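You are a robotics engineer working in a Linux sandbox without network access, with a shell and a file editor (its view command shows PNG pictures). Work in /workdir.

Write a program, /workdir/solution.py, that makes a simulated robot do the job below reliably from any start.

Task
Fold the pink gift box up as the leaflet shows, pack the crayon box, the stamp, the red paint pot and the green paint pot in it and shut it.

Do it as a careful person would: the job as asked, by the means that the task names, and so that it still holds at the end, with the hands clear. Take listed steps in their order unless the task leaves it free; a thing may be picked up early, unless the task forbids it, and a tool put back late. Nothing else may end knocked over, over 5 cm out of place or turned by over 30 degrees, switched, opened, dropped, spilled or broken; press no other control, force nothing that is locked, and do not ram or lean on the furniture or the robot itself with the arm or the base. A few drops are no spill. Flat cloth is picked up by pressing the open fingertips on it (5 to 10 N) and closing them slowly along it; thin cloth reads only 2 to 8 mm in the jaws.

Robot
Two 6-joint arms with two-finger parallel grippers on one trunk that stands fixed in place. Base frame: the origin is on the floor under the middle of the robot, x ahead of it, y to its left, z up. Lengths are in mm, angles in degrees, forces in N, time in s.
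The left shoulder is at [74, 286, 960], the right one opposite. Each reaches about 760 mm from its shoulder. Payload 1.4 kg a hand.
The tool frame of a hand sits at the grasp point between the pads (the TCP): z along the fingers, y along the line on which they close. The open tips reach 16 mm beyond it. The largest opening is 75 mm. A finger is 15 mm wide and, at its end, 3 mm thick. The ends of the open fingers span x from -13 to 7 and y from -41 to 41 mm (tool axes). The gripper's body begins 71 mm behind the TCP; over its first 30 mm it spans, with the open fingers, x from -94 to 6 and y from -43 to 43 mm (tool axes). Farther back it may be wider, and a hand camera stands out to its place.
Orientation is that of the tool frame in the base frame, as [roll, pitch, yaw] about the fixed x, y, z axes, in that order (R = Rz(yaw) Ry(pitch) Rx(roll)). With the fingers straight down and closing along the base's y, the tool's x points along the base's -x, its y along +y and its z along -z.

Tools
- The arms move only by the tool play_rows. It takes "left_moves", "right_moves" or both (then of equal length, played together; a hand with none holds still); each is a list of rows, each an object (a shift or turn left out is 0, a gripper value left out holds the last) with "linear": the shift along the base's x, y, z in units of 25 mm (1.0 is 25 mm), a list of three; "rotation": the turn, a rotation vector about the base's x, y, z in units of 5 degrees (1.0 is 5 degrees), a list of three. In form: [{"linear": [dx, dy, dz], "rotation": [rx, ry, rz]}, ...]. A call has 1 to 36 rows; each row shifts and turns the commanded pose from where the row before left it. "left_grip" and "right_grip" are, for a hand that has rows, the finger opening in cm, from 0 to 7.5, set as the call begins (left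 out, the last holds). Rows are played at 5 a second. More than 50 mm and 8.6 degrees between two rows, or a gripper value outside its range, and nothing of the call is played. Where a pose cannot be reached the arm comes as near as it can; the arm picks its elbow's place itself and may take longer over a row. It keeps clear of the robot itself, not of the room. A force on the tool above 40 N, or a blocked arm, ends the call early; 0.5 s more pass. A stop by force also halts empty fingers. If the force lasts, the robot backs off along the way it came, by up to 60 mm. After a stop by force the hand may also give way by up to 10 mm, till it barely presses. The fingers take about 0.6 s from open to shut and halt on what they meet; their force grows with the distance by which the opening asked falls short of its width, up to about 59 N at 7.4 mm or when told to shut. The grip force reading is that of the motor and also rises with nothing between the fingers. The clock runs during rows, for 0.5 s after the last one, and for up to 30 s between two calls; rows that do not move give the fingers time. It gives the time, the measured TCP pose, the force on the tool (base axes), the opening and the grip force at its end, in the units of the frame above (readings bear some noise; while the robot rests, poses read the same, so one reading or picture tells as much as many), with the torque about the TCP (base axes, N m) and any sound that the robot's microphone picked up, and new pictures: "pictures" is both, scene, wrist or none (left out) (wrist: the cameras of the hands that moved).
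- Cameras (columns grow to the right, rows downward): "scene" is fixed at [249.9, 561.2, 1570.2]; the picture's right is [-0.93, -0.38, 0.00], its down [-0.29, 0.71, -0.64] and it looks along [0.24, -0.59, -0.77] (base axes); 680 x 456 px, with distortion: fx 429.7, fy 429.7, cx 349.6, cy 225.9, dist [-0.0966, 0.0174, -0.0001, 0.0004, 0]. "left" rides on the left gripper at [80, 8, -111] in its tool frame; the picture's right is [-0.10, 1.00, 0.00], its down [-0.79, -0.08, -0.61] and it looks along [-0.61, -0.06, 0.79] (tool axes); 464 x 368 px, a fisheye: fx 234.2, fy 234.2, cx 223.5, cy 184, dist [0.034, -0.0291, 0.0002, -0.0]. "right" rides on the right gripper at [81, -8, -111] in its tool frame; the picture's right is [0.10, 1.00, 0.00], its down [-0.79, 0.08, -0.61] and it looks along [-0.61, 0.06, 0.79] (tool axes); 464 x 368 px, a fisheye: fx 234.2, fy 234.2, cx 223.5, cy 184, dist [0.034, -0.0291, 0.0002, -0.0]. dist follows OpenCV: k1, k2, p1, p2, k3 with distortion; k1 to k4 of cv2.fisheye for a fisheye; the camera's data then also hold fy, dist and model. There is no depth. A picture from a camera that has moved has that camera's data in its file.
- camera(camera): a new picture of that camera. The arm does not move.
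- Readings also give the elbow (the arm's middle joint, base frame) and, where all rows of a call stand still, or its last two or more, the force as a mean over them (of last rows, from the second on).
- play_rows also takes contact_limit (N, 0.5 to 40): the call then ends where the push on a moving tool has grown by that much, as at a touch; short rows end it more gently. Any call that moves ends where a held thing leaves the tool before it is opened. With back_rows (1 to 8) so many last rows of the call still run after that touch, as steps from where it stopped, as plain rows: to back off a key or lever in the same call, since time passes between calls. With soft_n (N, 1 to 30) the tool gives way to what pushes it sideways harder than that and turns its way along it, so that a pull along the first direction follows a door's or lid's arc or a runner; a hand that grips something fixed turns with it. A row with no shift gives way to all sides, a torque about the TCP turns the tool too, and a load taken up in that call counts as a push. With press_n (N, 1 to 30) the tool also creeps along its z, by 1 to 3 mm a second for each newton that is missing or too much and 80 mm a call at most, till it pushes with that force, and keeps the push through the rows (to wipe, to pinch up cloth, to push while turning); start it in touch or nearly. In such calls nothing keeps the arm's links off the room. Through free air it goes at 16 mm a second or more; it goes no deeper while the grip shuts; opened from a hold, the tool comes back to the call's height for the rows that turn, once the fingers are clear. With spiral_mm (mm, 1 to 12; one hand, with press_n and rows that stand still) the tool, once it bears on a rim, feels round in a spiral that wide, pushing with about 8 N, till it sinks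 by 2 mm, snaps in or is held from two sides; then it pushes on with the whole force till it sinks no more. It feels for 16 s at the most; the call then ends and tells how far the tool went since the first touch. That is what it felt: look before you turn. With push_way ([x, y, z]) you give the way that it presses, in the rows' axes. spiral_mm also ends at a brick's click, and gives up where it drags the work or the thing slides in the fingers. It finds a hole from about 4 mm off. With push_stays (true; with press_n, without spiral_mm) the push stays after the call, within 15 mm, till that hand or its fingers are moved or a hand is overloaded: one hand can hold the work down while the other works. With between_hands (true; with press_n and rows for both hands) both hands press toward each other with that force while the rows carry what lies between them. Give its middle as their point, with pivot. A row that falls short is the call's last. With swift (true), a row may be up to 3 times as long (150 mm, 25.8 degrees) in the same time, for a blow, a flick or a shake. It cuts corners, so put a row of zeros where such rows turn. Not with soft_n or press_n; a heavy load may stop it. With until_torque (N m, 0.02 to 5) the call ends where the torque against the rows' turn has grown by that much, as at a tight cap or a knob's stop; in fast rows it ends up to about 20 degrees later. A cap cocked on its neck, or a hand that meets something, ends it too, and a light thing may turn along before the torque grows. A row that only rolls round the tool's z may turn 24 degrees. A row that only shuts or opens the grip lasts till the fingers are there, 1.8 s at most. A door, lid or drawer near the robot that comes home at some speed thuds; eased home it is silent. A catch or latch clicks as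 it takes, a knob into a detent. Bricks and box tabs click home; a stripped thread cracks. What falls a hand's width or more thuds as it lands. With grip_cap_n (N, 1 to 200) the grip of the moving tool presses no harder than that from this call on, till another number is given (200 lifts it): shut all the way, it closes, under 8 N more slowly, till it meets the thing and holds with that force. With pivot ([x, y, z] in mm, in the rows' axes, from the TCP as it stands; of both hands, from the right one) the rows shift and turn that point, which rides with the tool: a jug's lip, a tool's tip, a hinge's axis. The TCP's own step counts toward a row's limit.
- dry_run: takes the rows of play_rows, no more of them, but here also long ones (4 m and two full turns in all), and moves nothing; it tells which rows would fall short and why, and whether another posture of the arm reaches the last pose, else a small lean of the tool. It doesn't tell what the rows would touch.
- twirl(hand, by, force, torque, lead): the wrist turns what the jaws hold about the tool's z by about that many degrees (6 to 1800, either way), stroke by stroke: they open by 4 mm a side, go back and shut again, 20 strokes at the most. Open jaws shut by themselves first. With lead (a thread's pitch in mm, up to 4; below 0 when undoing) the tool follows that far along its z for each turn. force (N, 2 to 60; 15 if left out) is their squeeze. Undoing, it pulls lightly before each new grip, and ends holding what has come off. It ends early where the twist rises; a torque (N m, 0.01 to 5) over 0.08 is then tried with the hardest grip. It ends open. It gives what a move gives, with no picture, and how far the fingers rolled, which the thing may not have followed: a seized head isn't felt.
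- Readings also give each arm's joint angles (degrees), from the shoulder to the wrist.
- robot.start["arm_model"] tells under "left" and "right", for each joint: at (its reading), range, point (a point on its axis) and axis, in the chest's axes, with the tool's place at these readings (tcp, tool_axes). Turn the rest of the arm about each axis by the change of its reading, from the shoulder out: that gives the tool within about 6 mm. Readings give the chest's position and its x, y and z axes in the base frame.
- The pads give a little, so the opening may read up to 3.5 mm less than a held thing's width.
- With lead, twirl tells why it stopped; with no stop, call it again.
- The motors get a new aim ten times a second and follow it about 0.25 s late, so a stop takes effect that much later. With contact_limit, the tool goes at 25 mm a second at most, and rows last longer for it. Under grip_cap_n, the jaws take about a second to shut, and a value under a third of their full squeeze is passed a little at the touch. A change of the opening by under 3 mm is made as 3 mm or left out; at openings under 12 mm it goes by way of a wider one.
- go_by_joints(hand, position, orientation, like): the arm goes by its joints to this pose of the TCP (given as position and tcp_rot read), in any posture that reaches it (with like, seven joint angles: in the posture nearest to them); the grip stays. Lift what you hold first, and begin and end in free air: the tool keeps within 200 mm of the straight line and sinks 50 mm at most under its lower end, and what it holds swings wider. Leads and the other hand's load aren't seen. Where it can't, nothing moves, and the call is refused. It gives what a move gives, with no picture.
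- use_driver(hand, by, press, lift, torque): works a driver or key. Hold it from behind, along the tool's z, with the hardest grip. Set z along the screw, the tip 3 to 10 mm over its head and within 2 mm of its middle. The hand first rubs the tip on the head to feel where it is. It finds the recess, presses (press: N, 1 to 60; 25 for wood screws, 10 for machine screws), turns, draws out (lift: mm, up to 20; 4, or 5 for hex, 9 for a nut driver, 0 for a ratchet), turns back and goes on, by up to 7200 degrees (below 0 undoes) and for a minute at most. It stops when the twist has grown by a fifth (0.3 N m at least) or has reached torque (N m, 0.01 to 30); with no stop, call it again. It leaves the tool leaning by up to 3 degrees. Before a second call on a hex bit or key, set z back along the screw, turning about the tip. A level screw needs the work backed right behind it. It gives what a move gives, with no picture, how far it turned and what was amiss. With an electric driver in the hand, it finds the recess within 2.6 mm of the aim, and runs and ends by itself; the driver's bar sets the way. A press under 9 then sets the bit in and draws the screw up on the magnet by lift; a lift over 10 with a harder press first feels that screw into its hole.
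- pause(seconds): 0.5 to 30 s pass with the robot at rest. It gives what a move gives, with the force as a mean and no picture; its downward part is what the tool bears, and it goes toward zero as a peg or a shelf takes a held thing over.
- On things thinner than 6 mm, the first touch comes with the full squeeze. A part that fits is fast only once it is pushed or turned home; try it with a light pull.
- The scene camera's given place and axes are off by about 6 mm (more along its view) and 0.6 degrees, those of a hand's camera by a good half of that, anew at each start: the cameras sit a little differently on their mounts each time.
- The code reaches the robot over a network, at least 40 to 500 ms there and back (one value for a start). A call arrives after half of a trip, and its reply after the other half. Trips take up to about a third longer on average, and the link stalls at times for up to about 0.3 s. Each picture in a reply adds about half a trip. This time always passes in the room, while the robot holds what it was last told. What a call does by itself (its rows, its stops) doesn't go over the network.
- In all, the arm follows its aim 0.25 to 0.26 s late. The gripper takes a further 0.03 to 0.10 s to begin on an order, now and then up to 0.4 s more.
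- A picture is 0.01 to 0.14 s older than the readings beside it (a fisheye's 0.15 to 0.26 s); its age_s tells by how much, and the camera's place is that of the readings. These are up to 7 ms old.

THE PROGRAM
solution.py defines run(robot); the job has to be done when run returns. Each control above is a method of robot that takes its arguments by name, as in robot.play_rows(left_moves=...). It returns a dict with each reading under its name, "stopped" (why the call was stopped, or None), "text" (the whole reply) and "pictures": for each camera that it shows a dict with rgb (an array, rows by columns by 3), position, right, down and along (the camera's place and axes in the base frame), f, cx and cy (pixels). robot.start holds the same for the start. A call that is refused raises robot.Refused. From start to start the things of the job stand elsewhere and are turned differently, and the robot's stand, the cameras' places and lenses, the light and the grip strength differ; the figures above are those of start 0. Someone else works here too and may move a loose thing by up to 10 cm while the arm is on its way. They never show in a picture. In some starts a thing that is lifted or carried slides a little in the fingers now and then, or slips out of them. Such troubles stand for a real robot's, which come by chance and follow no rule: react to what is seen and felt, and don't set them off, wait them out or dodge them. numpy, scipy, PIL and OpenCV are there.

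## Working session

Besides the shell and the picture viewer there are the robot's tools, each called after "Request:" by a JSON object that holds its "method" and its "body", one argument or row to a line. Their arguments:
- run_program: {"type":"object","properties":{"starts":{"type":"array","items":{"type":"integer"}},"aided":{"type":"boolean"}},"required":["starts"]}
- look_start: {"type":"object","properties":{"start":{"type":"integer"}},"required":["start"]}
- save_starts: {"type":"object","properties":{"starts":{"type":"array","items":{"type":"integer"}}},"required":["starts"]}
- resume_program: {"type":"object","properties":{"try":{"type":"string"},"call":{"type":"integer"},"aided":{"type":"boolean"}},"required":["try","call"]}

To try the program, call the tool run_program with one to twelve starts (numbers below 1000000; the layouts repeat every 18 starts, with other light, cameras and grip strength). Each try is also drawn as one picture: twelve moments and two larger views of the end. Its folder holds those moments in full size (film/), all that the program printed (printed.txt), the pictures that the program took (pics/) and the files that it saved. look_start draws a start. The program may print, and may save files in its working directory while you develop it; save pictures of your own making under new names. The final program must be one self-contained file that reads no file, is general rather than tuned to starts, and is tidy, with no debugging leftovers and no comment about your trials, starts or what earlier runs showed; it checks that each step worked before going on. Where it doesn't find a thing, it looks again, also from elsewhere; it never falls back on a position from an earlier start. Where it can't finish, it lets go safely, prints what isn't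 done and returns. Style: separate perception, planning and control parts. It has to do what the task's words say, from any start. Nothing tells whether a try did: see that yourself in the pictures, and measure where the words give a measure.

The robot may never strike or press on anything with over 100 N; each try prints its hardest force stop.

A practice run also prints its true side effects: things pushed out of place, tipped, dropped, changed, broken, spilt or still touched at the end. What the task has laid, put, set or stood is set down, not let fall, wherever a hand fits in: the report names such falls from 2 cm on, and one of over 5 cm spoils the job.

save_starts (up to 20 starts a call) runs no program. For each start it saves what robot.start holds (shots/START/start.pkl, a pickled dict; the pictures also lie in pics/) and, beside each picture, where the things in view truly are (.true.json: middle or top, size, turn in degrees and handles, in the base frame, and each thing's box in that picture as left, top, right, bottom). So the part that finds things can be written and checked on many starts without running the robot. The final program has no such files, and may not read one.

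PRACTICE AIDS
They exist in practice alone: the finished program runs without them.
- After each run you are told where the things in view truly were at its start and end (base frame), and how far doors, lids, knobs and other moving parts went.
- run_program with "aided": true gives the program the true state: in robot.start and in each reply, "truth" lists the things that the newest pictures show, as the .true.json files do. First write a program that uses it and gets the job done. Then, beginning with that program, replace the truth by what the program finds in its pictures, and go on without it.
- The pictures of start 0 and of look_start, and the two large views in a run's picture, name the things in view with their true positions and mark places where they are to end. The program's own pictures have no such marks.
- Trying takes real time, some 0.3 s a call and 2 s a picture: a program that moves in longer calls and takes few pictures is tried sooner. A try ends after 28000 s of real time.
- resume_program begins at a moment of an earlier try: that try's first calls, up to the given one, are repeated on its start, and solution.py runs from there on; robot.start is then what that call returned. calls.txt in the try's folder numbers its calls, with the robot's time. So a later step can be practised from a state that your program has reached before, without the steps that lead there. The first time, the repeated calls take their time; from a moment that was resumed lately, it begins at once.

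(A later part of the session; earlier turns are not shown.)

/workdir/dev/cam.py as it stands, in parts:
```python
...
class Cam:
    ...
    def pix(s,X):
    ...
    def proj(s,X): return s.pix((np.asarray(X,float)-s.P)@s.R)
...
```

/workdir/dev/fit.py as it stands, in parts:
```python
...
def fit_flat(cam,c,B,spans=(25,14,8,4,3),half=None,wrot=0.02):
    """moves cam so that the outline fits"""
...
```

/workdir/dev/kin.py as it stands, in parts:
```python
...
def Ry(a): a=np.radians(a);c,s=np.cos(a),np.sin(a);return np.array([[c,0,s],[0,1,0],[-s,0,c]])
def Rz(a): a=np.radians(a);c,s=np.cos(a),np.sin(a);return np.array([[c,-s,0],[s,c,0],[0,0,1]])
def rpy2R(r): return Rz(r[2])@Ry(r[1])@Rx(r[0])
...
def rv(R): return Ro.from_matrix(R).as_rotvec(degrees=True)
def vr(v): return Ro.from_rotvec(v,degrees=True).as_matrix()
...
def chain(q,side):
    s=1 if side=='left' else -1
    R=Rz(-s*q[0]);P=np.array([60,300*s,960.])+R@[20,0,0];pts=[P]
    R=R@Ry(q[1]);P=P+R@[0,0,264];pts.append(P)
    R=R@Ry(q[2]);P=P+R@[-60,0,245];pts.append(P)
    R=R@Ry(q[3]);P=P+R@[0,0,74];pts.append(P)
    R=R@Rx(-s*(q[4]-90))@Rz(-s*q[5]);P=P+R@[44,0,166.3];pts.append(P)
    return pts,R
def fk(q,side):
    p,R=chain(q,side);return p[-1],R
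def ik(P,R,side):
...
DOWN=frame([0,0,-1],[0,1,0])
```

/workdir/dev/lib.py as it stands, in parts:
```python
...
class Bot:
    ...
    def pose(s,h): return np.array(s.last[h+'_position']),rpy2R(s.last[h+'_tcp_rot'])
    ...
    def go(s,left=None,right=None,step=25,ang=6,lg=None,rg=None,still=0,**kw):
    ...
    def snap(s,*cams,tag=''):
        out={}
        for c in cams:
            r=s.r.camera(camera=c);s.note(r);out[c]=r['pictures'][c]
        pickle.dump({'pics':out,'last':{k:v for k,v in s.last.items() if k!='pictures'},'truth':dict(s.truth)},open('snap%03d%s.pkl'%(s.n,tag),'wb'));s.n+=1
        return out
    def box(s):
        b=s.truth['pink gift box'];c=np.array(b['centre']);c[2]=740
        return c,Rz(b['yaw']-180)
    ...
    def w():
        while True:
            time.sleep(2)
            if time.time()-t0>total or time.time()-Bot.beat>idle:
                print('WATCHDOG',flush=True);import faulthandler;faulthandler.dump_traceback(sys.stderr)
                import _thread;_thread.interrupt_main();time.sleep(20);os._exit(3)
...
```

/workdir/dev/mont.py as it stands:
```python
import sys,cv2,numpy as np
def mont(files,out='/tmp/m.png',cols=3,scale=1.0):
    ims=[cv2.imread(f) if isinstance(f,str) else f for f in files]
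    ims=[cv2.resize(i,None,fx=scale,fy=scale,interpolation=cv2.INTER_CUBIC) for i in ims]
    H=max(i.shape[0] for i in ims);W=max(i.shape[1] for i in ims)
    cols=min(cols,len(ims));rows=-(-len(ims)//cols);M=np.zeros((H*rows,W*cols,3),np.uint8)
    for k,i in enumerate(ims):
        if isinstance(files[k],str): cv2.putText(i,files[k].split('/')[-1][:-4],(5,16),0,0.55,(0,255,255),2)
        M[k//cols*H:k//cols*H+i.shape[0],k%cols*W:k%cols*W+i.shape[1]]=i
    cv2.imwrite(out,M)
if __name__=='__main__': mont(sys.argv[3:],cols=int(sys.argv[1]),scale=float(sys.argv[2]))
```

Request:
{"method": "run_program", "body": {
  "starts": [11],
  "aided": true
}}

```text
start 11: the program ran to its end; ended at 137 s after 75 calls; force stops 0; side effects: none; picture: runs/006_start11/film.png
truly, at the start (base frame, mm): pink gift box middle [401.0, 124.0, 741.0], turned -179.0 degrees; crayon box middle [475.0, -313.0, 757.0], turned -88.0 degrees; pink gift box inside top [402.0, 122.0, 743.0], turned -179.0 degrees; stamp middle [310.0, -309.0, 758.0], turned -97.0 degrees; red paint pot middle [394.0, -273.0, 763.0], turned -111.0 degrees; green paint pot middle [392.0, -349.0, 763.0], turned -71.0 degrees; pink gift box right back ear middle [295.0, 23.0, 741.0], turned to 0.0 degrees (shut 90.0, open 0.0); pink gift box right side middle [292.0, 122.0, 741.0], turned to 0.0 degrees (shut 90.0, open 0.0); goods board middle [390.0, -311.0, 744.0], turned -91.0 degrees; pink gift box right lid wing middle [307.0, -74.0, 741.0], turned to 0.0 degrees (shut 90.0, open 0.0); pink gift box back wall middle [404.0, 25.0, 741.0], turned to -0.0 degrees (shut 90.0, open 0.0); pink gift box lid flap middle [408.0, -158.0, 741.0], turned to 0.0 degrees (shut 90.0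, open 0.0); pink gift box lid middle [406.0, -69.0, 741.0], turned to 0.0 degrees (shut 90.0, open 0.0); pink gift box right front ear middle [290.0, 223.0, 741.0], turned to -0.0 degrees (shut 90.0, open 0.0); pink gift box front wall middle [399.0, 223.0, 741.0], turned to -0.0 degrees (shut 90.0, open 0.0); pink gift box wall top middle [398.0, 249.0, 741.0], turned to -0.0 degrees (shut 90.0, open 0.0)
truly, at the end (base frame, mm): pink gift box middle [401.0, 124.0, 741.0], turned -179.0 degrees; crayon box middle [475.0, -313.0, 757.0], turned -88.0 degrees; pink gift box inside top [402.0, 122.0, 743.0], turned -179.0 degrees; stamp middle [310.0, -309.0, 758.0], turned -97.0 degrees; red paint pot middle [394.0, -273.0, 763.0], turned -111.0 degrees; green paint pot middle [392.0, -349.0, 763.0], turned -71.0 degrees; pink gift box back wall middle [404.0, 25.0, 741.0], turned to -0.0 degrees (shut 90.0, open 0.0); pink gift box right back ear middle [295.0, 23.0, 741.0], turned to 0.0 degrees (shut 90.0, open 0.0); pink gift box right side middle [292.0, 122.0, 741.0], turned to 0.0 degrees (shut 90.0, open 0.0); pink gift box lid middle [406.0, -69.0, 741.0], turned to 0.0 degrees (shut 90.0, open 0.0); pink gift box left back ear middle [513.0, 28.0, 741.0], turned to 0.0 degrees (shut 90.0, open 0.0); pink gift box left side middle [511.0, 127.0, 741.0], turned to 0.0 degrees (shut 90.0, open 0.0); pink gift box front wall middle [399.0, 223.0, 741.0], turned to -0.0 degrees (shut 90.0, open 0.0); pink gift box right lid wing middle [307.0, -74.0, 741.0], turned to 0.0 degrees (shut 90.0, open 0.0); pink gift box right front ear middle [290.0, 223.0, 741.0], turned to -0.0 degrees (shut 90.0, open 0.0); pink gift box wall top middle [398.0, 249.0, 741.0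], turned to -0.0 degrees (shut 90.0, open 0.0)
truly, parts that move: pink gift box right back ear turns from 90 (shut) to 0 (open) degrees: 0 at the start, 0 to 0 on the way, 0 at the end; pink gift box right side turns from 90 (shut) to 0 (open) degrees: 0 at the start, 0 to 0 on the way, 0 at the end; pink gift box right lid wing turns from 90 (shut) to 0 (open) degrees: 0 at the start, 0 to 0 on the way, 0 at the end; pink gift box back wall turns from 90 (shut) to 0 (open) degrees: -0 at the start, -0 to -0 on the way, -0 at the end; pink gift box lid flap turns from 90 (shut) to 0 (open) degrees: 0 at the start, 0 to 0 on the way, 0 at the end; pink gift box lid turns from 90 (shut) to 0 (open) degrees: 0 at the start, 0 to 0 on the way, 0 at the end; pink gift box right front ear turns from 90 (shut) to 0 (open) degrees: -0 at the start, -0 to -0 on the way, -0 at the end; pink gift box front wall turns from 90 (shut) to 0 (open) degrees: -0 at the start, -0 to -0 on the way, -0 at the end
843.6] err [-1.7  1.1 -4. ] [0.8 0.4 0.2] F [ 0.9 -1.5 -0.2] gap 0.0 q [ 51.1  36.9  90.   58.5 100.4 -40.9]
0 r t72.2 P [326.9  45.4 855.5] err [-0.8 -1.   1.6] [0.2 0.2 0.2] F [-3.4 -4.1  0.1] gap 0.0 q [51.7 34.9 86.7 42.4 92.6 16. ]
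1 r t75.8 P [336.7  21.  861.8] err [-0.9 -0.8 -2.5] [-0.4  0.2 -0.4] F [-0.8 -3.   0. ] gap 0.0 q [ 62.4  38.8  85.8  47.8 117.2 -32.4]
2 r t81.2 P [395.4 104.4 846.5] err [-0.8  1.4 -1.9] [-0.2  0.1  0.2] F [ 5.9  5.1 -1.9] gap 0.0 q [39.  39.8 97.8  8.1 67.7 85.8]
3 r t83.8 P [450.   82.7 855.2] err [0.7 2.  2.9] [-0.2 -0.2  0. ] F [4.6 3.4 2.2] gap 0.0 q [30.2 71.3 34.6 71.1 53.2 86.9]
4 r t86.9 P [324.3 179.7 824.3] err [-2.4  0.6 -1.4] [-0.1  0.5 -0.2] F [ 2.8  4.5 -2. ] gap 0.0 q [57.3 46.7 79.7 27.8 92.3 84.8]
5 r t91.3 P [298.2 -30.7 839.5] err [ 0.1  0.9 -1.6] [-0.1  0.4 -0.5] F [3.3 5.3 0.3] gap 0.0 q [ 55.3  26.2 105.5  39.   99.1 -21.5]
6 r t95.0 P [323.4  43.9 865.8] err [0.6 2.5 2.3] [ 0.  -0.5  0.6] F [-2.  -3.  -0.2] gap 0.0 q [49.3 51.7 56.3 76.1 93.  49.1]
7 r t98.6 P [333.4 -57.2 815.7] err [ 0.6  0.2 -1.7] [-0.1  0.1 -0.5] F [0.2 2.  0.1] gap 0.0 q [ 59.4  54.3  79.4  65.  132.2   0.2]
8 r t104.2 P [347.2 -65.5 887. ] err [ 0.8  1.7 -0. ] [-0.5  0.3  0.5] F [ 1.4  1.  -0.4] gap 0.0 q [ 22.5   4.9 140.6  -0.5  66.4  97. ]
9 r t109.8 P [372.  -52.1 877.5] err [1.4 1.3 2.5] [ 0.1  0.1 -0.4] F [0.7 0.8 0. ] gap 0.0 q [ 45.4  45.8  66.4  74.5  98.1 -34.8]
10 r t112.8 P [323.1  56.7 844.2] err [ 1.7 -1.2 -1.6] [-0.4  0.2 -0.1] F [ 2.  -0.1 -0.9] gap 0.0 q [50.3 51.9 60.7 66.  86.9 22.4]
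11 r t116.5 P [388.3   3.8 873.3] err [ 0.4  2.  -1.9] [-0.4  0.3  0.6] F [ 1.4  0.5 -0.1] gap 0.0 q [25.3 43.2 83.3 50.5 52.3 68.8]
12 r t119.3 P [391.3   2.7 848. ] err [3.  2.4 3.7] [-0.1 -0.5  0.4] F [-0.7 -0.1  0.6] gap 0.0 q [ 23.2  47.4  87.   51.8  45.3 103.4]
13 r t123.0 P [361.9  20.5 828.2] err [ 1.4 -0.1 -0.8] [ 0.   0.8 -0.3] F [-0.8  0.8  1.4] gap 0.0 q [30.  46.2 87.5 38.4 51.3 40.9]
14 r t126.8 P [305.3 -46.  861.5] err [ 2.1  1.4 -0.4] [ 0.1  0.4 -0.4] F [1.4 1.9 0.3] gap 0.0 q [ 56.5  38.   85.7  63.7 115.4  10.1]
15 r t131.2 P [394.7 117.2 841.8] err [-0.1  0.7 -2.1] [-0.5  0.2  0.1] F [3.6 2.7 0.6] gap 0.0 q [36.7 63.4 53.2 55.6 53.1 78.2]
16 r t133.9 P [294.9 101.9 832.7] err [ 1.1  0.8 -0.5] [-0.2  0.6  0.3] F [ 1.8  1.6 -1.5] gap 0.0 q [ 53.   26.  126.8 -15.5  86.5  91. ]
17 r t136.7 P [371.7  68.6 890.6] err [-0.6  0.4  3.1] [-0.1 -0.2  0.1] F [-8.5 -5.1 -0.2] gap 0.0 q [36.1 49.7 62.6 65.7 62.9 78.5]
```

```bash
cd /workdir; cat > /tmp/c.py <<'E'
import sys,pickle,glob;sys.path.insert(0,'dev')
from fit import *
np.set_printoptions(precision=1,suppress=True,linewidth=170)
out=[]
for f in sorted(glob.glob(sys.argv[1]+'/snap*[tt].pkl')):
    d=pickle.load(open(f,'rb'));h=list(d['pics'])[0];cam=Cam(d['pics'][h]);b=d['truth']['pink gift box']
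    c=np.array(b['centre'][:2]+[740]);B=Rz(b['yaw']-180);P,R=cam.P,cam.R
    n,e=fit_flat(cam,c,B);L=d['last'];T=np.array(L[h+'_position']);TR=rpy2R(L[h+'_tcp_rot']);a=L[h+'_joint angles'];q=np.array(a[:2]+a[3:])
    dR=cam.R@R.T;T2=cam.P+dR@(T-P);q2=ik(T2,dR@TR,h)
    print(h[0],n,'%.2f'%e,'dTCP',T2-T,'rot',rv(dR),'dq',q2-q,'q',q.round())
    out.append((h,n,e,q,T,TR,T2,dR@TR,np.array(L[h+'_ft_force']),np.array(L[h+'_torque'])))
pickle.dump(out,open('/tmp/cal.pkl','wb'))
E
timeout 100 python3 /tmp/c.py runs/006_start11
```

```text
l 189 0.04 dTCP [ 1.2  7.1 -6.3] rot [-0.2  1.7 -1.7] dq [-1.8  3.  -2.1  3.  -1.2 -4.1] q [ 21.  15. 132.  22.  57.  94.]
l 202 0.06 dTCP [ 0.6  5.3 -6.9] rot [-0.9  2.1 -1.8] dq [-1.   3.6 -4.3  4.7 -1.5 -3.5] q [ 15.  48.  76.  50.  52. 100.]
l 206 0.08 dTCP [ 6.5  8.  -4.6] rot [ 0.2  3.3 -1.1] dq [-1.9  2.7 -2.5  1.9 -1.1 -3.5] q [ 40.  40.  85.  70. 101.  28.]
l 197 0.07 dTCP [  6.7  14.5 -11.1] rot [ 2.   2.2 -2.4] dq [-2.6  2.5 -1.5  2.  -1.9 -4.7] q [ 46.  24. 112.  23.  92.  61.]
l 93 0.03 dTCP [ 3.4  4.2 -8.7] rot [ 1.2  3.1 -2.6] dq [-1.2  2.3 -2.7  2.7 -2.1 -3.3] q [ 40.  38.  93.  30. 103. -36.]
l 160 0.38 dTCP [ 3.1  0.7 -7. ] rot [ 0.1  3.4 -1.7] dq [-0.6  2.7 -2.9  2.1 -1.5 -2.8] q [ 37.  45.  80.  65. 109. -32.]
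l 136 0.09 dTCP [-3.8  7.7 -8.2] rot [-0.2  2.  -2.2] dq [-1.6  1.8 -0.8  1.6 -1.5 -3.7] q [ 16.  22. 112.  31.  78. 105.]
l 211 0.05 dTCP [ 5.1 -1.7 -3.5] rot [-1.2  1.8 -1.6] dq [-0.4  2.9 -2.8  1.6 -1.5 -2.2] q [ 15.  18. 106.  56.  78.  -9.]
l 182 0.07 dTCP [ 4.3  6.  -5.7] rot [ 0.2  2.6 -2.3] dq [-1.5  2.9 -3.   2.4 -1.7 -3.6] q [ 26.  24. 114.  28.  91.  21.]
l 199 0.06 dTCP [ 6.3 11.8 -5.9] rot [ 0.   2.4 -1.6] dq [-2.   2.6 -2.2  2.6 -1.1 -4. ] q [39. 41. 78. 64. 76. 59.]
l 139 0.13 dTCP [ 7.6  9.2 -8.7] rot [ 1.5  3.7 -1.6] dq [-2.2  2.1 -1.2  0.8 -1.7 -4.2] q [ 55.  38.  96.  50. 114. -18.]
l 144 0.06 dTCP [ 8.3 10.6 -9.2] rot [ 2.   3.  -1.9] dq [-2.2  2.3 -1.4  1.  -1.5 -4.2] q [ 55.  37.  95.  44. 110.   6.]
l 136 0.08 dTCP [  6.2  10.1 -10.2] rot [ 1.6  3.6 -0.8] dq [-1.8  1.5  0.1  0.1 -1.2 -3.6] q [ 58.  53.  68.  78. 119. -32.]
l 239 0.08 dTCP [ 3.1  9.1 -7. ] rot [ 0.8  2.9 -2.4] dq [-1.7  2.6 -2.2  2.1 -1.4 -4.1] q [ 35.  24. 101.  47.  95.  49.]
l 164 0.06 dTCP [ -0.8   7.5 -12.1] rot [ 1.   2.1 -2.7] dq [-1.9  2.8 -0.9  1.2 -1.8 -4.3] q [ 26.   4. 129.  22.  82.  92.]
l 232 0.07 dTCP [ 6.1 13.1 -7.5] rot [ 1.2  2.8 -2. ] dq [-2.2  2.3 -1.8  2.1 -1.3 -4.1] q [46. 37. 82. 57. 95. 54.]
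l 171 0.16 dTCP [ 6.5  5.8 -5.2] rot [ 0.5  3.8 -1. ] dq [-1.6  2.7 -2.7  1.6 -1.  -3.7] q [ 43.  45.  86.  70. 116.   8.]
l 138 0.10 dTCP [ 5.6  7.2 -7.2] rot [ 0.9  4.2 -1.7] dq [-2.1  2.6 -2.4  2.4 -2.3 -4.1] q [ 51.  37.  90.  58. 100. -41.]
r 180 0.07 dTCP [-4.9  5.8 -4.5] rot [ 1.5 -1.5 -0.6] dq [ 1.1 -1.1  3.3 -4.2  0.8  1.7] q [52. 35. 87. 42. 93. 16.]
r 151 0.08 dTCP [-4.5  4.7 -4.2] rot [ 1.7 -0.6 -0.7] dq [ 0.7 -0.2  1.2 -2.1 -0.1  1.7] q [ 62.  39.  86.  48. 117. -32.]
r 131 0.12 dTCP [-8.5  3.9 -0.4] rot [ 1.1 -2.  -0.4] dq [ 1.2 -1.6  4.1 -5.2  1.4  1.2] q [39. 40. 98.  8. 68. 86.]
r 197 0.12 dTCP [-4.5  4.1 -0.2] rot [ 1.2 -2.5 -0.6] dq [  0.7  -6.4  12.6 -10.1   0.3   1.7] q [30. 71. 35. 71. 53. 87.]
r 184 0.10 dTCP [-6.3  4.8 -3. ] rot [ 1.6 -1.3 -0.5] dq [ 1.1 -0.9  3.3 -4.3  0.9  1.3] q [57. 47. 80. 28. 92. 85.]
r 96 0.16 dTCP [-4.6  6.8 -4.3] rot [ 1.5 -1.2 -0.7] dq [ 1.2 -0.3  1.7 -3.   0.6  1.9] q [ 55.  26. 106.  39.  99. -22.]
r 228 0.09 dTCP [-6.1  6.6 -7.7] rot [ 1.5 -1.9 -0.5] dq [ 1.3 -2.6  6.  -5.7  0.5  1.8] q [49. 52. 56. 76. 93. 49.]
r 143 0.08 dTCP [-5.6  3.9 -8. ] rot [ 2.2 -1.3 -0.9] dq [ 0.7 -0.4  1.7 -2.5 -0.5  2.1] q [ 59.  54.  79.  65. 132.   0.]
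r 158 0.12 dTCP [-5.9  5.4  2.7] rot [ 0.6 -2.1 -0.5] dq [ 1.8 -1.8  2.7 -3.8  1.6  1.8] q [ 22.   5. 141.  -0.  66.  97.]
r 196 0.06 dTCP [-3.8  4.8 -6.4] rot [ 1.6 -1.6 -0.8] dq [ 0.7 -1.7  4.  -4.4 -0.1  1.5] q [ 45.  46.  66.  74.  98. -35.]
r 195 0.10 dTCP [-4.5  4.8 -7.5] rot [ 1.3 -1.7 -0.7] dq [ 0.9 -1.9  5.  -5.2  0.6  1.6] q [50. 52. 61. 66. 87. 22.]
r 207 0.11 dTCP [-7.5  5.  -3.5] rot [ 0.3 -2.4 -0.4] dq [ 1.2 -2.8  5.5 -6.2  0.9  2. ] q [25. 43. 83. 50. 52. 69.]
r 193 0.18 dTCP [-5.6  4.3 -3. ] rot [ 0.5 -2.  -0.5] dq [ 1.  -2.2  4.5 -5.8  0.3  2.1] q [ 23.  47.  87.  52.  45. 103.]
r 175 0.11 dTCP [-5.3  3.  -4.3] rot [ 0.6 -1.9 -0.7] dq [ 0.8 -1.9  4.5 -5.6  0.7  1.8] q [30. 46. 88. 38. 51. 41.]
r 190 0.10 dTCP [-5.   6.8 -8. ] rot [ 1.9 -1.4 -0.8] dq [ 1.  -0.4  2.1 -3.2 -0.1  2.1] q [ 56.  38.  86.  64. 115.  10.]
r 167 0.11 dTCP [-8.7  2.6 -4.5] rot [ 1.  -1.9 -0.6] dq [ 0.9 -4.1  9.1 -8.3  0.6  1.7] q [37. 63. 53. 56. 53. 78.]
r 199 0.09 dTCP [-5.7  4.3  1.1] rot [ 1.5 -1.4 -0.5] dq [ 1.5 -0.2  2.  -3.9  1.6  1.2] q [ 53.  26. 127. -16.  86.  91.]
r 202 0.09 dTCP [-7.4  3.9 -5.3] rot [ 1.  -2.2 -0.6] dq [ 1.1 -3.5  7.3 -6.9  0.7  1.8] q [36. 50. 63. 66. 63. 78.]
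```

```bash
cd /workdir; cat > /tmp/e.py <<'E'
import sys,pickle;sys.path.insert(0,'dev')
from kin import *
from scipy.optimize import least_squares
np.set_printoptions(precision=2,suppress=True,linewidth=170)
D=pickle.load(open('/tmp/cal.pkl','rb'))
def grav(q,h):
    s=1 if h=='left' else -1
    pts,R=chain(q,h);ax=Rz(-s*q[0])@[0,1,0]
    a5=Rz(-s*q[0])@Ry(q[1]+q[2]+q[3])@[-s,0,0];a6=-s*R[:,2]
    M=[(1.5,(pts[0]+pts[1])/2,1),(1.0,(pts[1]+pts[2])/2,2),(.45,(pts[2]+pts[3])/2,3),(.4,pts[3]+R@[0,0,15],4),(.7,pts[3]+R@[12,0,75],5)]
    J=[(pts[0],ax),(pts[1],ax),(pts[2],ax),(pts[3],a5),(pts[3],a6)]
    return np.array([0]+[sum(np.cross(c-p,[0,0,-9.81e-3*m])@a for m,c,k in M if k>i) for i,(p,a) in enumerate(J)])
for h in('left','right'):
    d=[x for x in D if x[0]==h and x[2]<.2];G=[grav(x[3],h) for x in d]
    for name,use in[('off',[1,0,0,0,0]),('off+cam',[1,1,0,0,0]),('off+cam+sag',[1,1,1,0,0]),('off+cam+sag+lash',[1,1,1,1,0]),('all',[1,1,1,1,1])]:
        def res(p,pr=True):
            p=p.reshape(5,6)*np.array(use)[:,None];r=[]
            for x,g in zip(d,G):
                P,R=fk(x[3]+p[0]+p[2]*g+p[3]*np.tanh(g/.05),h)
                P=P+R@(p[1,:3]+np.cross(np.radians(p[1,3:]),[-80,0,111]));R=R@vr(p[1,3:])
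                b0=np.array([60,300 if h=='left' else -300,900]);P=b0+vr(p[4,3:])@(P-b0)+p[4,:3];R=vr(p[4,3:])@R
                r.append(list(P-x[6])+list(3*rv(R@x[7].T)))
            r=np.array(r)
            if not pr:return r
            return np.r_[r.ravel(),p[0]/3,p[1]/[3,3,3,.35,.35,.35],p[2]/[1,.3,.3,1,1,1],p[3]/.5,p[4]/[3,3,3,.5,.5,.5]]
        o=least_squares(res,np.zeros(30),max_nfev=15);r=res(o.x,False)
        print(h,name,'rms',r.std(0)/[1,1,1,3,3,3]);
        if name.startswith('off+cam+sag') or name=='all':print((o.x.reshape(5,6))[np.array(use)>0])
E
timeout 250 python3 /tmp/e.py
```

```text
left off rms [2.65 3.66 1.96 0.36 0.59 0.23]
left off+cam rms [1.73 2.91 1.37 0.16 0.44 0.2 ]
left off+cam+sag rms [1.26 2.72 1.26 0.29 0.38 0.21]
[[-1.56  1.45 -1.78  3.26 -1.72 -3.46]
 [-4.3   0.25  7.73 -0.13 -0.48  0.04]
 [ 0.   -0.   -0.04  1.01 -0.86  0.55]]
left off+cam+sag+lash rms [1.23 2.69 1.25 0.29 0.37 0.18]
[[-1.56  1.56 -1.75  3.36 -1.74 -3.49]
 [-4.24  0.29  7.65 -0.1  -0.6   0.04]
 [-0.   -0.01 -0.05  0.98 -0.39  0.11]
 [ 0.    0.04 -0.05 -0.02 -0.22  0.49]]
left all rms [0.85 1.15 0.88 0.12 0.26 0.12]
[[-0.39 -0.58  0.83  1.82 -2.33 -2.33]
 [-4.6   0.19  4.15 -0.06 -0.43  0.03]
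 [ 0.    0.05  0.11  0.3   0.18  0.05]
 [-0.   -0.02  0.02  0.07  0.05  0.2 ]
 [13.88  1.27 -1.69  0.39 -0.64  0.01]]
right off rms [1.95 2.42 1.89 0.32 0.58 0.19]
right off+cam rms [1.79 2.22 1.69 0.43 0.32 0.3 ]
right off+cam+sag rms [1.49 1.89 1.86 0.53 0.28 0.22]
[[ 0.92 -0.51  0.75 -3.69  0.23  1.17]
 [ 1.98 -1.98 -0.25 -0.36 -0.2   0.07]
 [-0.   -0.03  0.39 -0.49  0.72  1.33]]
right off+cam+sag+lash rms [1.36 1.9  1.75 0.49 0.35 0.14]
[[ 0.94 -0.5   0.85 -3.74  0.29  1.23]
 [ 2.4  -2.28 -0.9  -0.32  0.01  0.08]
 [-0.   -0.02  0.33 -0.38 -0.73  0.09]
 [ 0.   -0.01  0.02 -0.03  0.65  0.5 ]]
right all rms [0.96 0.9  1.07 0.18 0.22 0.12]
[[ -0.06   0.65  -0.51  -2.82  -0.36   0.55]
 [  1.21  -2.     2.03  -0.13   0.13   0.07]
 [  0.    -0.03   0.2    0.07  -0.    -0.02]
 [ -0.     0.02  -0.01   0.05   0.35   0.07]
 [-10.14   0.51  -0.03  -0.3   -0.77  -0.  ]]
```

```bash
cd /workdir; cat > /tmp/t.py <<'E'
import sys,pickle;sys.path.insert(0,'dev')
from cam import *
from mont import mont
np.set_printoptions(precision=1,suppress=True,linewidth=170)
ims=[]
for i in range(18):
    s=pickle.load(open(f'shots/{i}/start.pkl','rb'))
    for h in('left','right'):
        p=s['pictures'][h];cam=Cam(p);T=np.array(s[h+'_position']);R=rpy2R(s[h+'_tcp_rot'])
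        if i<4:print(h,p['f'],p['cx'],p['cy'],R.T@(cam.P-T),(R.T@cam.R).round(3).tolist())
        if i<4:
            im=cv2.resize(p['rgb'][130:300,60:400,::-1],None,fx=2.8,fy=2.8,interpolation=cv2.INTER_CUBIC)
            for sy in(1,-1):
                for X in[(7,37.5,16),(7,41,16),(0,37.5,16),(-7,37.5,16),(7,37.5,0),(7,37.5,-30),(7,37.5,-65),(7,59,-65)]:
                    u=(cam.proj(T+R@(np.array(X)*[1,sy,1]))-[60,130]+.5)*2.8-.5;cv2.circle(im,tuple(u.round().astype(int)),2,(0,255,255),-1)
            ims.append(im)
mont(ims[:4],cols=2)
E
timeout 60 python3 /tmp/t.py
```

```text
left 234.2 223.5 184.0 [  80.     7.8 -109.8] [[-0.096, -0.788, -0.609], [0.995, -0.077, -0.058], [-0.001, -0.611, 0.791]]
right 234.2 223.5 184.0 [  80.5   -7.4 -110.9] [[0.1, -0.787, -0.609], [0.995, 0.079, 0.062], [-0.001, -0.612, 0.791]]
left 234.2 223.5 184.0 [  77.2    7.1 -105. ] [[-0.099, -0.787, -0.609], [0.995, -0.079, -0.059], [-0.001, -0.612, 0.791]]
right 234.2 223.5 184.0 [  79.7   -7.9 -111.2] [[0.097, -0.788, -0.608], [0.995, 0.076, 0.06], [-0.001, -0.611, 0.791]]
left 234.2 223.5 184.0 [  80.3    7.4 -109.3] [[-0.098, -0.787, -0.609], [0.995, -0.078, -0.059], [-0.001, -0.612, 0.791]]
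right 234.2 223.5 184.0 [  79.8   -7.8 -111. ] [[0.098, -0.787, -0.609], [0.995, 0.077, 0.061], [-0.001, -0.612, 0.791]]
left 234.2 223.5 184.0 [  80.7    7.4 -109.1] [[-0.098, -0.787, -0.61], [0.995, -0.078, -0.059], [-0.002, -0.613, 0.79]]
right 234.2 223.5 184.0 [  80.2   -8.4 -110.6] [[0.099, -0.786, -0.611], [0.995, 0.077, 0.062], [-0.001, -0.614, 0.789]]
```

View /tmp/m.png

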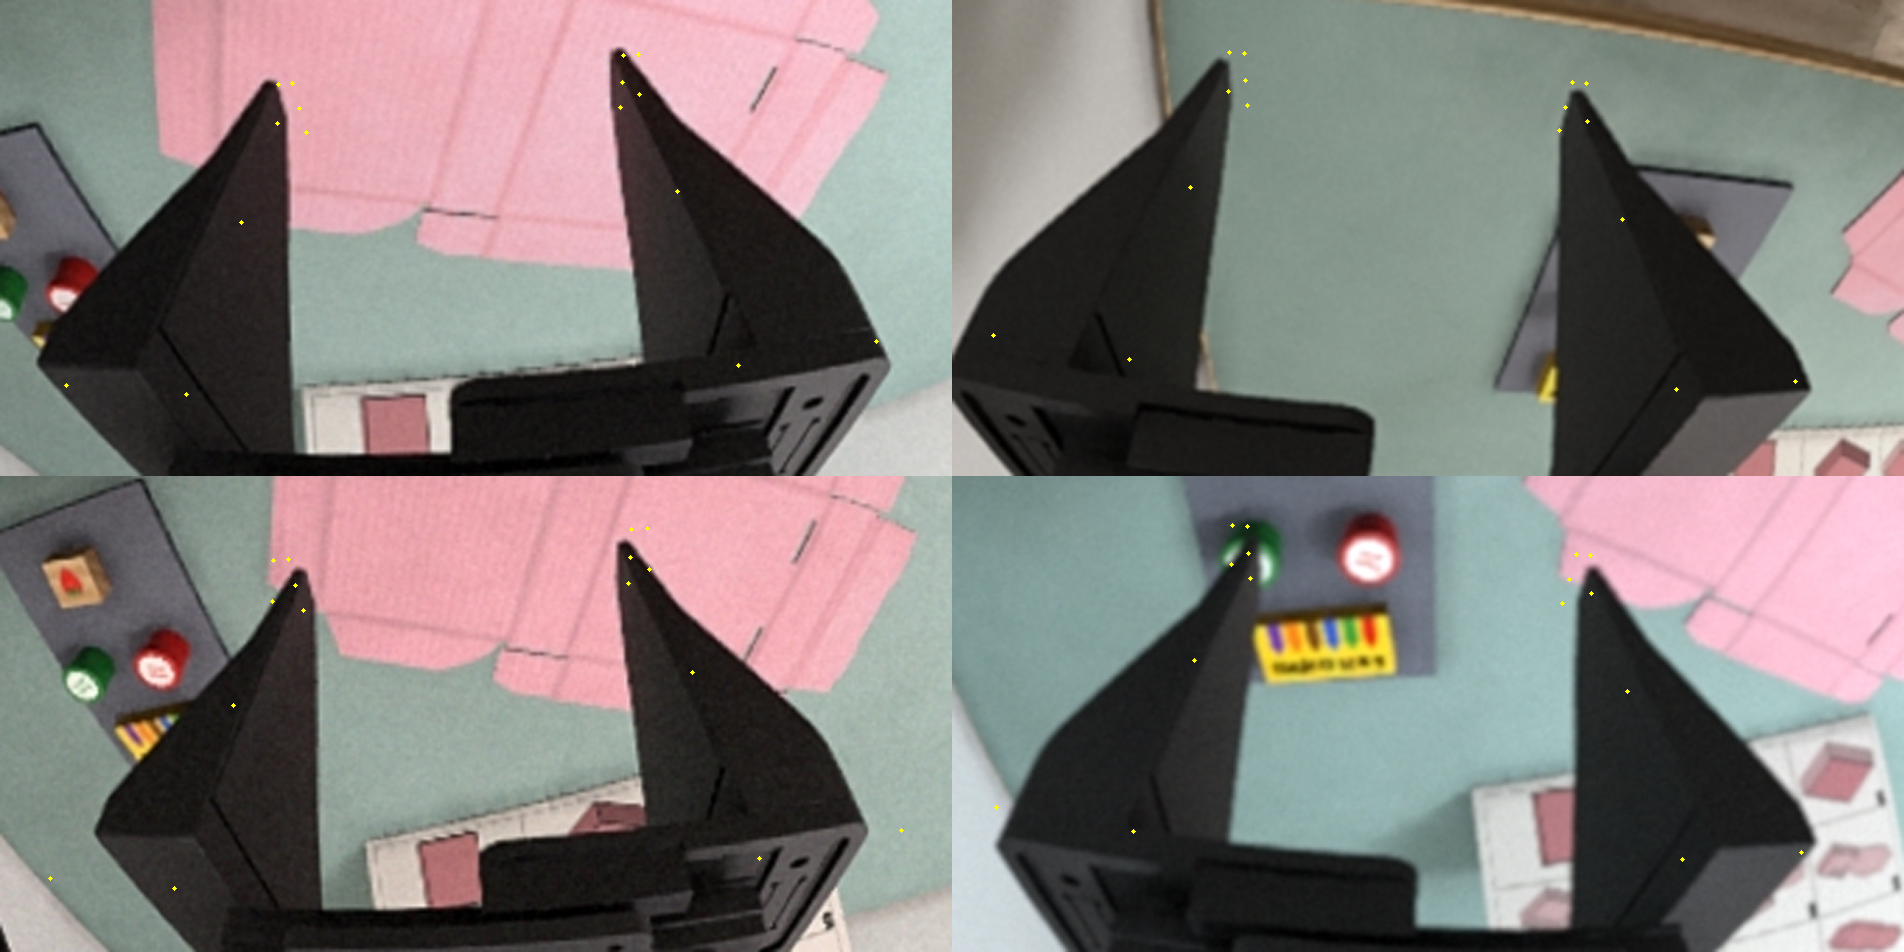

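```bash
cd /workdir; cat > dev/calib.py <<'E'
import numpy as np,cv2
from fit import *
from scipy.optimize import least_squares
def mountR(h):
    s=1 if h=='left' else -1
    U,_,V=np.linalg.svd(np.array([[-.098*s,-.787,-.609],[.995,-.078*s,-.06*s],[0,-.612,.791]]));return U@V
def mountP(h): return np.array([80,8 if h=='left' else -8,-111.])
TIP=np.array([6,39.,16.])
def tips(cam,h,gap):
    out=[];g=cam.rgb.max(-1).astype(np.float32)
    for sy in(-1,1):
        X=np.array([TIP[0],sy*(TIP[1]-37.5+gap/2),TIP[2]]);u=cam.pix((X-mountP(h))@mountR(h)).round().astype(int)
        x0,y0=u[0]-30,u[1]-22;roi=cv2.resize(g[y0:y0+56,x0:x0+60],None,fx=4,fy=4,interpolation=cv2.INTER_CUBIC)
        dark=np.percentile(roi[-30:],12);bg=np.median(roi[:60])
        if bg-dark<60:return None
        n,lab=cv2.connectedComponents((roi<(dark+bg)/2).astype(np.uint8));row=lab[-1][lab[-1]>0]
        if not len(row):return None
        ys,xs=np.nonzero(lab==np.bincount(row).argmax());top=ys.min()
        if top<4 or np.ptp(xs[ys<top+24])>50:return None
        out.append([x0+(xs[ys<top+10].mean()+.5)/4-.5,y0+(top+.5)/4-.5])
    return np.array(out)
def mount(cam,h,gap):
    t=tips(cam,h,gap)
    if t is None:return None
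    X=np.array([[TIP[0],sy*(TIP[1]-37.5+gap/2),TIP[2]] for sy in(-1,1)])
    o=least_squares(lambda p:(cam.pix((X-p)@mountR(h))-t).ravel(),mountP(h))
    return o.x,np.abs(o.fun).max()
def grav(q,h):
    pts,R=chain(q,h);s=1 if h=='left' else -1;ax=Rz(-s*q[0])@[0,1,0]
    a5=Rz(-s*q[0])@Ry(q[1]+q[2]+q[3])@[-s,0,0];a6=-s*R[:,2]
    M=[(1.5,(pts[0]+pts[1])/2,1),(1.0,(pts[1]+pts[2])/2,2),(.45,(pts[2]+pts[3])/2,3),(.4,pts[3]+R@[0,0,15],4),(.7,pts[3]+R@[12,0,75],5)]
    J=[(pts[0],ax),(pts[1],ax),(pts[2],ax),(pts[3],a5),(pts[3],a6)]
    return np.array([0]+[sum(np.cross(c-p,[0,0,-9.81e-3*m])@a for m,c,k in M if k>i) for i,(p,a) in enumerate(J)])
SIG=np.array([[1,1,1,3,3,3],[4,4,4,.5,.5,.5],[.01,.1,.2,.5,.5,.5],[.01,.01,.01,.2,.3,.3],[8,8,8,.6,.6,.6]])
def model(p,q,h,g=None):
    if g is None:g=grav(q,h)
    P,R=fk(q+p[0]+p[2]*g+p[3]*np.tanh(g/.05),h);P=P+R@p[1,:3];R=R@vr(p[1,3:])
    b0=np.array([60,300 if h=='left' else -300,900]);Q=vr(p[4,3:])
    return b0+Q@(P-b0)+p[4,:3],Q@R
def solve(obs,h):
    G=[grav(o[0],h) for o in obs]
    def res(x):
        p=x.reshape(5,6)*SIG;r=[]
        for (q,P2,R2),g in zip(obs,G):
            P,R=model(p,q,h,g);r+=list(P-P2)+list(4*rv(R@R2.T))
        return np.r_[r,x]
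    o=least_squares(res,np.zeros(30),max_nfev=10)
    return o.x.reshape(5,6)*SIG,o.fun[:-30].reshape(-1,6)/[1,1,1,4,4,4]
E
cat > /tmp/t.py <<'E'
import sys,pickle,glob;sys.path.insert(0,'dev')
from calib import *
np.set_printoptions(precision=1,suppress=True,linewidth=170)
A=[];M={}
for i in range(18):
    s=pickle.load(open(f'shots/{i}/start.pkl','rb'));l=''
    for h in('left','right'):
        cam=Cam(s['pictures'][h]);T=np.array(s[h+'_position']);R=rpy2R(s[h+'_tcp_rot'])
        m=mount(cam,h,75);gv=R.T@(cam.P-T);M[i,h]=m
        l+=' | %s given %s'%('None' if m is None else '%s %.2f'%(m[0]-mountP(h),m[1]),gv-mountP(h))
        if m is not None and m[1]<1.5:A.append(m[0]-mountP(h))
    print(i,l)
print(np.mean(A,0),np.std(A,0),len(A))
cal={}
for h in('left','right'):
    obs=[];mp=M[11,h][0] if M[11,h] else mountP(h)
    for f in sorted(glob.glob(f'runs/006_start11/snap*{h}.pkl')):
        d=pickle.load(open(f,'rb'));cam=Cam(d['pics'][h]);b=d['truth']['pink gift box']
        n,e=fit_flat(cam,np.array([401.3,124,740]),Rz(1.25));a=d['last'][h+'_joint angles'];R=cam.R@mountR(h).T
        if e<.2:obs.append((np.array(a[:2]+a[3:]),cam.P-R@mp,R))
    p,r=solve(obs,h);print(p,r.std(0));cal[h]=(p,mp)
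pickle.dump(cal,open('dev/cal11.pkl','wb'))
E
timeout 200 python3 /tmp/t.py
```

```text
0  | [-3.7  2.9  3.5] 0.28 given [ 0.  -0.2  1.2] | [-2.6  3.1  7.1] 0.18 given [0.5 0.6 0.1]
1  | [ 5.2 -0.4 -4.3] 0.11 given [-2.8 -0.9  6. ] | None given [-0.3  0.1 -0.2]
2  | [-2.4  3.1  3.3] 0.29 given [ 0.3 -0.6  1.7] | None given [-0.2  0.2  0. ]
3  | [-0.1  0.2  1.2] 0.33 given [ 0.7 -0.6  1.9] | None given [ 0.2 -0.4  0.4]
4  | [ 0.8  1.4 -2.3] 0.64 given [-0.   0.3  1.4] | None given [ 0.9  0.4 -0.2]
5  | [-3.3  2.5  6.4] 0.12 given [ 0.1 -0.7  1.6] | [-0.3  0.   0.1] 0.07 given [-0.2  0.6  0.3]
6  | [ 2.2 -2.8 -0.4] 0.37 given [-0.  -0.4  1.7] | None given [-0.   0.5  0.3]
7  | [0.4 0.2 1.4] 0.19 given [ 0.6 -0.2  1.4] | None given [ 0.2 -0.6  0.3]
8  | [-0.7 -0.2  3.3] 0.25 given [ 0.1 -0.2  1.1] | [ 1.1 -1.1 -5.8] 0.20 given [0.3 0.6 0.2]
9  | [-2.2 -3.5  5. ] 0.00 given [ 0.3 -0.3  1.5] | [-6.8  2.6  3.2] 0.09 given [0.1 0.5 0.3]
10  | [-2.9  0.4  4.4] 0.12 given [ 0.5 -0.7  1.9] | None given [-0.4 -0.   0.1]
11  | [-4.8  0.1  6.3] 0.11 given [0.5 0.4 1.9] | None given [ 1.  -0.   0.5]
12  | [ 1.5 -3.8  1.5] 0.05 given [0.5 0.5 1.8] | [ 4.  -0.9  2.6] 0.20 given [ 1.1 -0.3  0.2]
13  | [0.3 0.3 1.6] 0.19 given [ 0.2 -0.3  1.3] | [4.1 0.6 3. ] 0.33 given [0.1 0.6 0.1]
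14  | [0.9 0.4 0.8] 0.09 given [ 0.  -0.4  1.5] | None given [0.2 0.5 0.1]
15  | [-3.9 -2.2  2.5] 0.07 given [0.5 0.  1.8] | [-2.3 -2.   3.8] 0.37 given [ 0.5 -0.2  0. ]
16  | [-4.6 -2.6  4.1] 0.35 given [ 0.8 -0.5  1.4] | None given [ 0.2 -0.1  0.2]
17  | [2.2 0.4 2.4] 0.12 given [0.6 0.3 1.2] | [-2.8 -0.3  3.1] 0.35 given [ 0.5 -0.1  0.1]
[-0.8 -0.1  2.2] [3.  1.9 2.9] 26
[[-0.3 -0.7  1.1  1.7 -2.4 -2.1]
 [-0.6 -0.1 -2.5  0.  -0.5  0.1]
 [ 0.   0.   0.1  0.2 -0.   0. ]
 [ 0.  -0.   0.   0.1  0.1  0.1]
 [14.9  1.  -3.2  0.5 -0.8  0.1]] [0.9 1.  0.8 0.1 0.2 0.1]
[[  0.    0.2  -0.3  -2.6  -0.3   0.4]
 [  1.4  -1.6   3.   -0.1   0.1   0. ]
 [ -0.    0.    0.1   0.2   0.1   0. ]
 [  0.    0.   -0.    0.1   0.2   0.1]
 [-10.3  -0.6  -0.5  -0.2  -0.7   0. ]] [0.8 0.9 0.7 0.1 0.2 0.1]
```

```bash
cd /workdir; cat >> dev/lib.py <<'E'
from calib import *
class CBot(Bot):
    """works in true poses"""
    def __init__(s,robot,total=1200,cal='/workdir/dev/cal11.pkl'):
        super().__init__(robot,total);s.cal=pickle.load(open(cal,'rb'));s.bias={h:np.zeros(3) for h in s.cal}
    def true(s,h): return model(s.cal[h][0],s.q(h),h)
    def aim(s,h,P,R):
        C,CR=np.array(P,float),R
        for _ in range(3):
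            q=ik(C,CR,h)
            if q is None: break
            T,TR=model(s.cal[h][0],q,h);C=C+(P-T);CR=R@TR.T@CR
        return C,CR
    def setbox(s,c=None,B=None):
        if c is None:c,B=s.box()
        s.c,s.B=np.array(c,float),B
    def tip(s,h,p=(0,0,16)):
        P,R=s.true(h);return s.B.T@(P+R@np.array(p,float)-s.c)
    def pz(s,h,X,Rb,p=(0,0,16)):
        R=s.B@Rb;return s.aim(h,s.c+s.B@np.array(X,float)-R@np.array(p,float),R)
    def mv(s,h,Xs,Rb,p=(0,0,16),g=None,**kw):
        if np.ndim(Xs)==1:Xs=[Xs]
        Rs=Rb if isinstance(Rb,list) else [Rb]*len(Xs)
        if g is not None:kw[h[0]+'g']=g
        return s.go(**{h:[s.pz(h,X,R,p) for X,R in zip(Xs,Rs)]},**kw)
    def st(s,tag,h,p=(0,0,16)):
        print(tag,h[0],'tip',s.tip(h,p),'err',s.B.T@(s.pose(h)[0]-s.cmd[h][0]),'F',s.B.T@np.array(s.last[h+'_ft_force']),'gap',s.last[h+'_finger_gap'])
    def see(s,tag,*cams):
        old=s.truth;s.truth={}
        s.snap(*(cams or['scene']));new=s.truth;s.truth={**old,**new}
        b=s.truth['pink gift box'];ab=lambda k:''.join(w[0] for w in k.split()[3:]) if len(k.split())>4 else k.split()[3]
        print('  SEE',s.n-1,tag,'box',b['centre'][:3],b['yaw'],b['tilt'],' '.join('%s=%d'%(ab(k),v['now']) for k,v in new.items() if 'now' in v and abs(v['now'])>0.5))
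def tool(az,tilt,roll=0):
    """tool pointing down, leaning so that the tip leads toward azimuth az by tilt; roll = yaw of the upright tool"""
    return vr(tilt*np.array([np.sin(np.radians(az)),-np.cos(np.radians(az)),0]))@Rz(roll)@DOWN
E
cat > solution.py <<'E'
import sys,os,time
sys.path.insert(0,'/workdir/dev')
from lib import *
def run(robot):
    b=CBot(robot,600);b.setbox([401.3,124,740],Rz(1.25))
    RL=tool(0,25);RR=tool(70,35,60)
    b.mv('left',[-150,60,120],RL,g=0)
    b.mv('right',[0,-60,120],RR,g=75)
    cam=Cam(b.snap('right')['right']);print('mount',mount(cam,'right',75))
    b.mv('right',[20,-50,15],RR,g=0)
    for z in(8,5,2,-1,-4,-7):b.mv('right',[20,-50,z],RR,still=1);b.st(z,'right')
    b.mv('left',[-142,20,15],RL)
    for z in(6,3,0,-2):b.mv('left',[-142,20,z],RL,still=1);b.st(z,'left')
    for x in(-138,-134,-130):b.mv('left',[x,20,-1],RL,still=1);b.st(x,'left')
    b.see('push','left','scene')
    arc=lambda a,r,y=20:[-86.5-r*np.cos(np.radians(a)),y,1.3+r*np.sin(np.radians(a))]
    for a in(10,20,35):b.mv('left',arc(a,43),RL,step=4);b.st(a,'left');b.see(a,'left')
    b.mv('left',arc(35,36),RL,step=4);b.see(a,'left','scene')
    b.mv('left',[-150,20,10],RL);b.see('rel','left')
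E
timeout 60 python3 dev/mock.py 11 | grep -i 'unreach\|DONE\|Error'
```

```text
MOCK DONE calls 31 t 25.199999999999996
```

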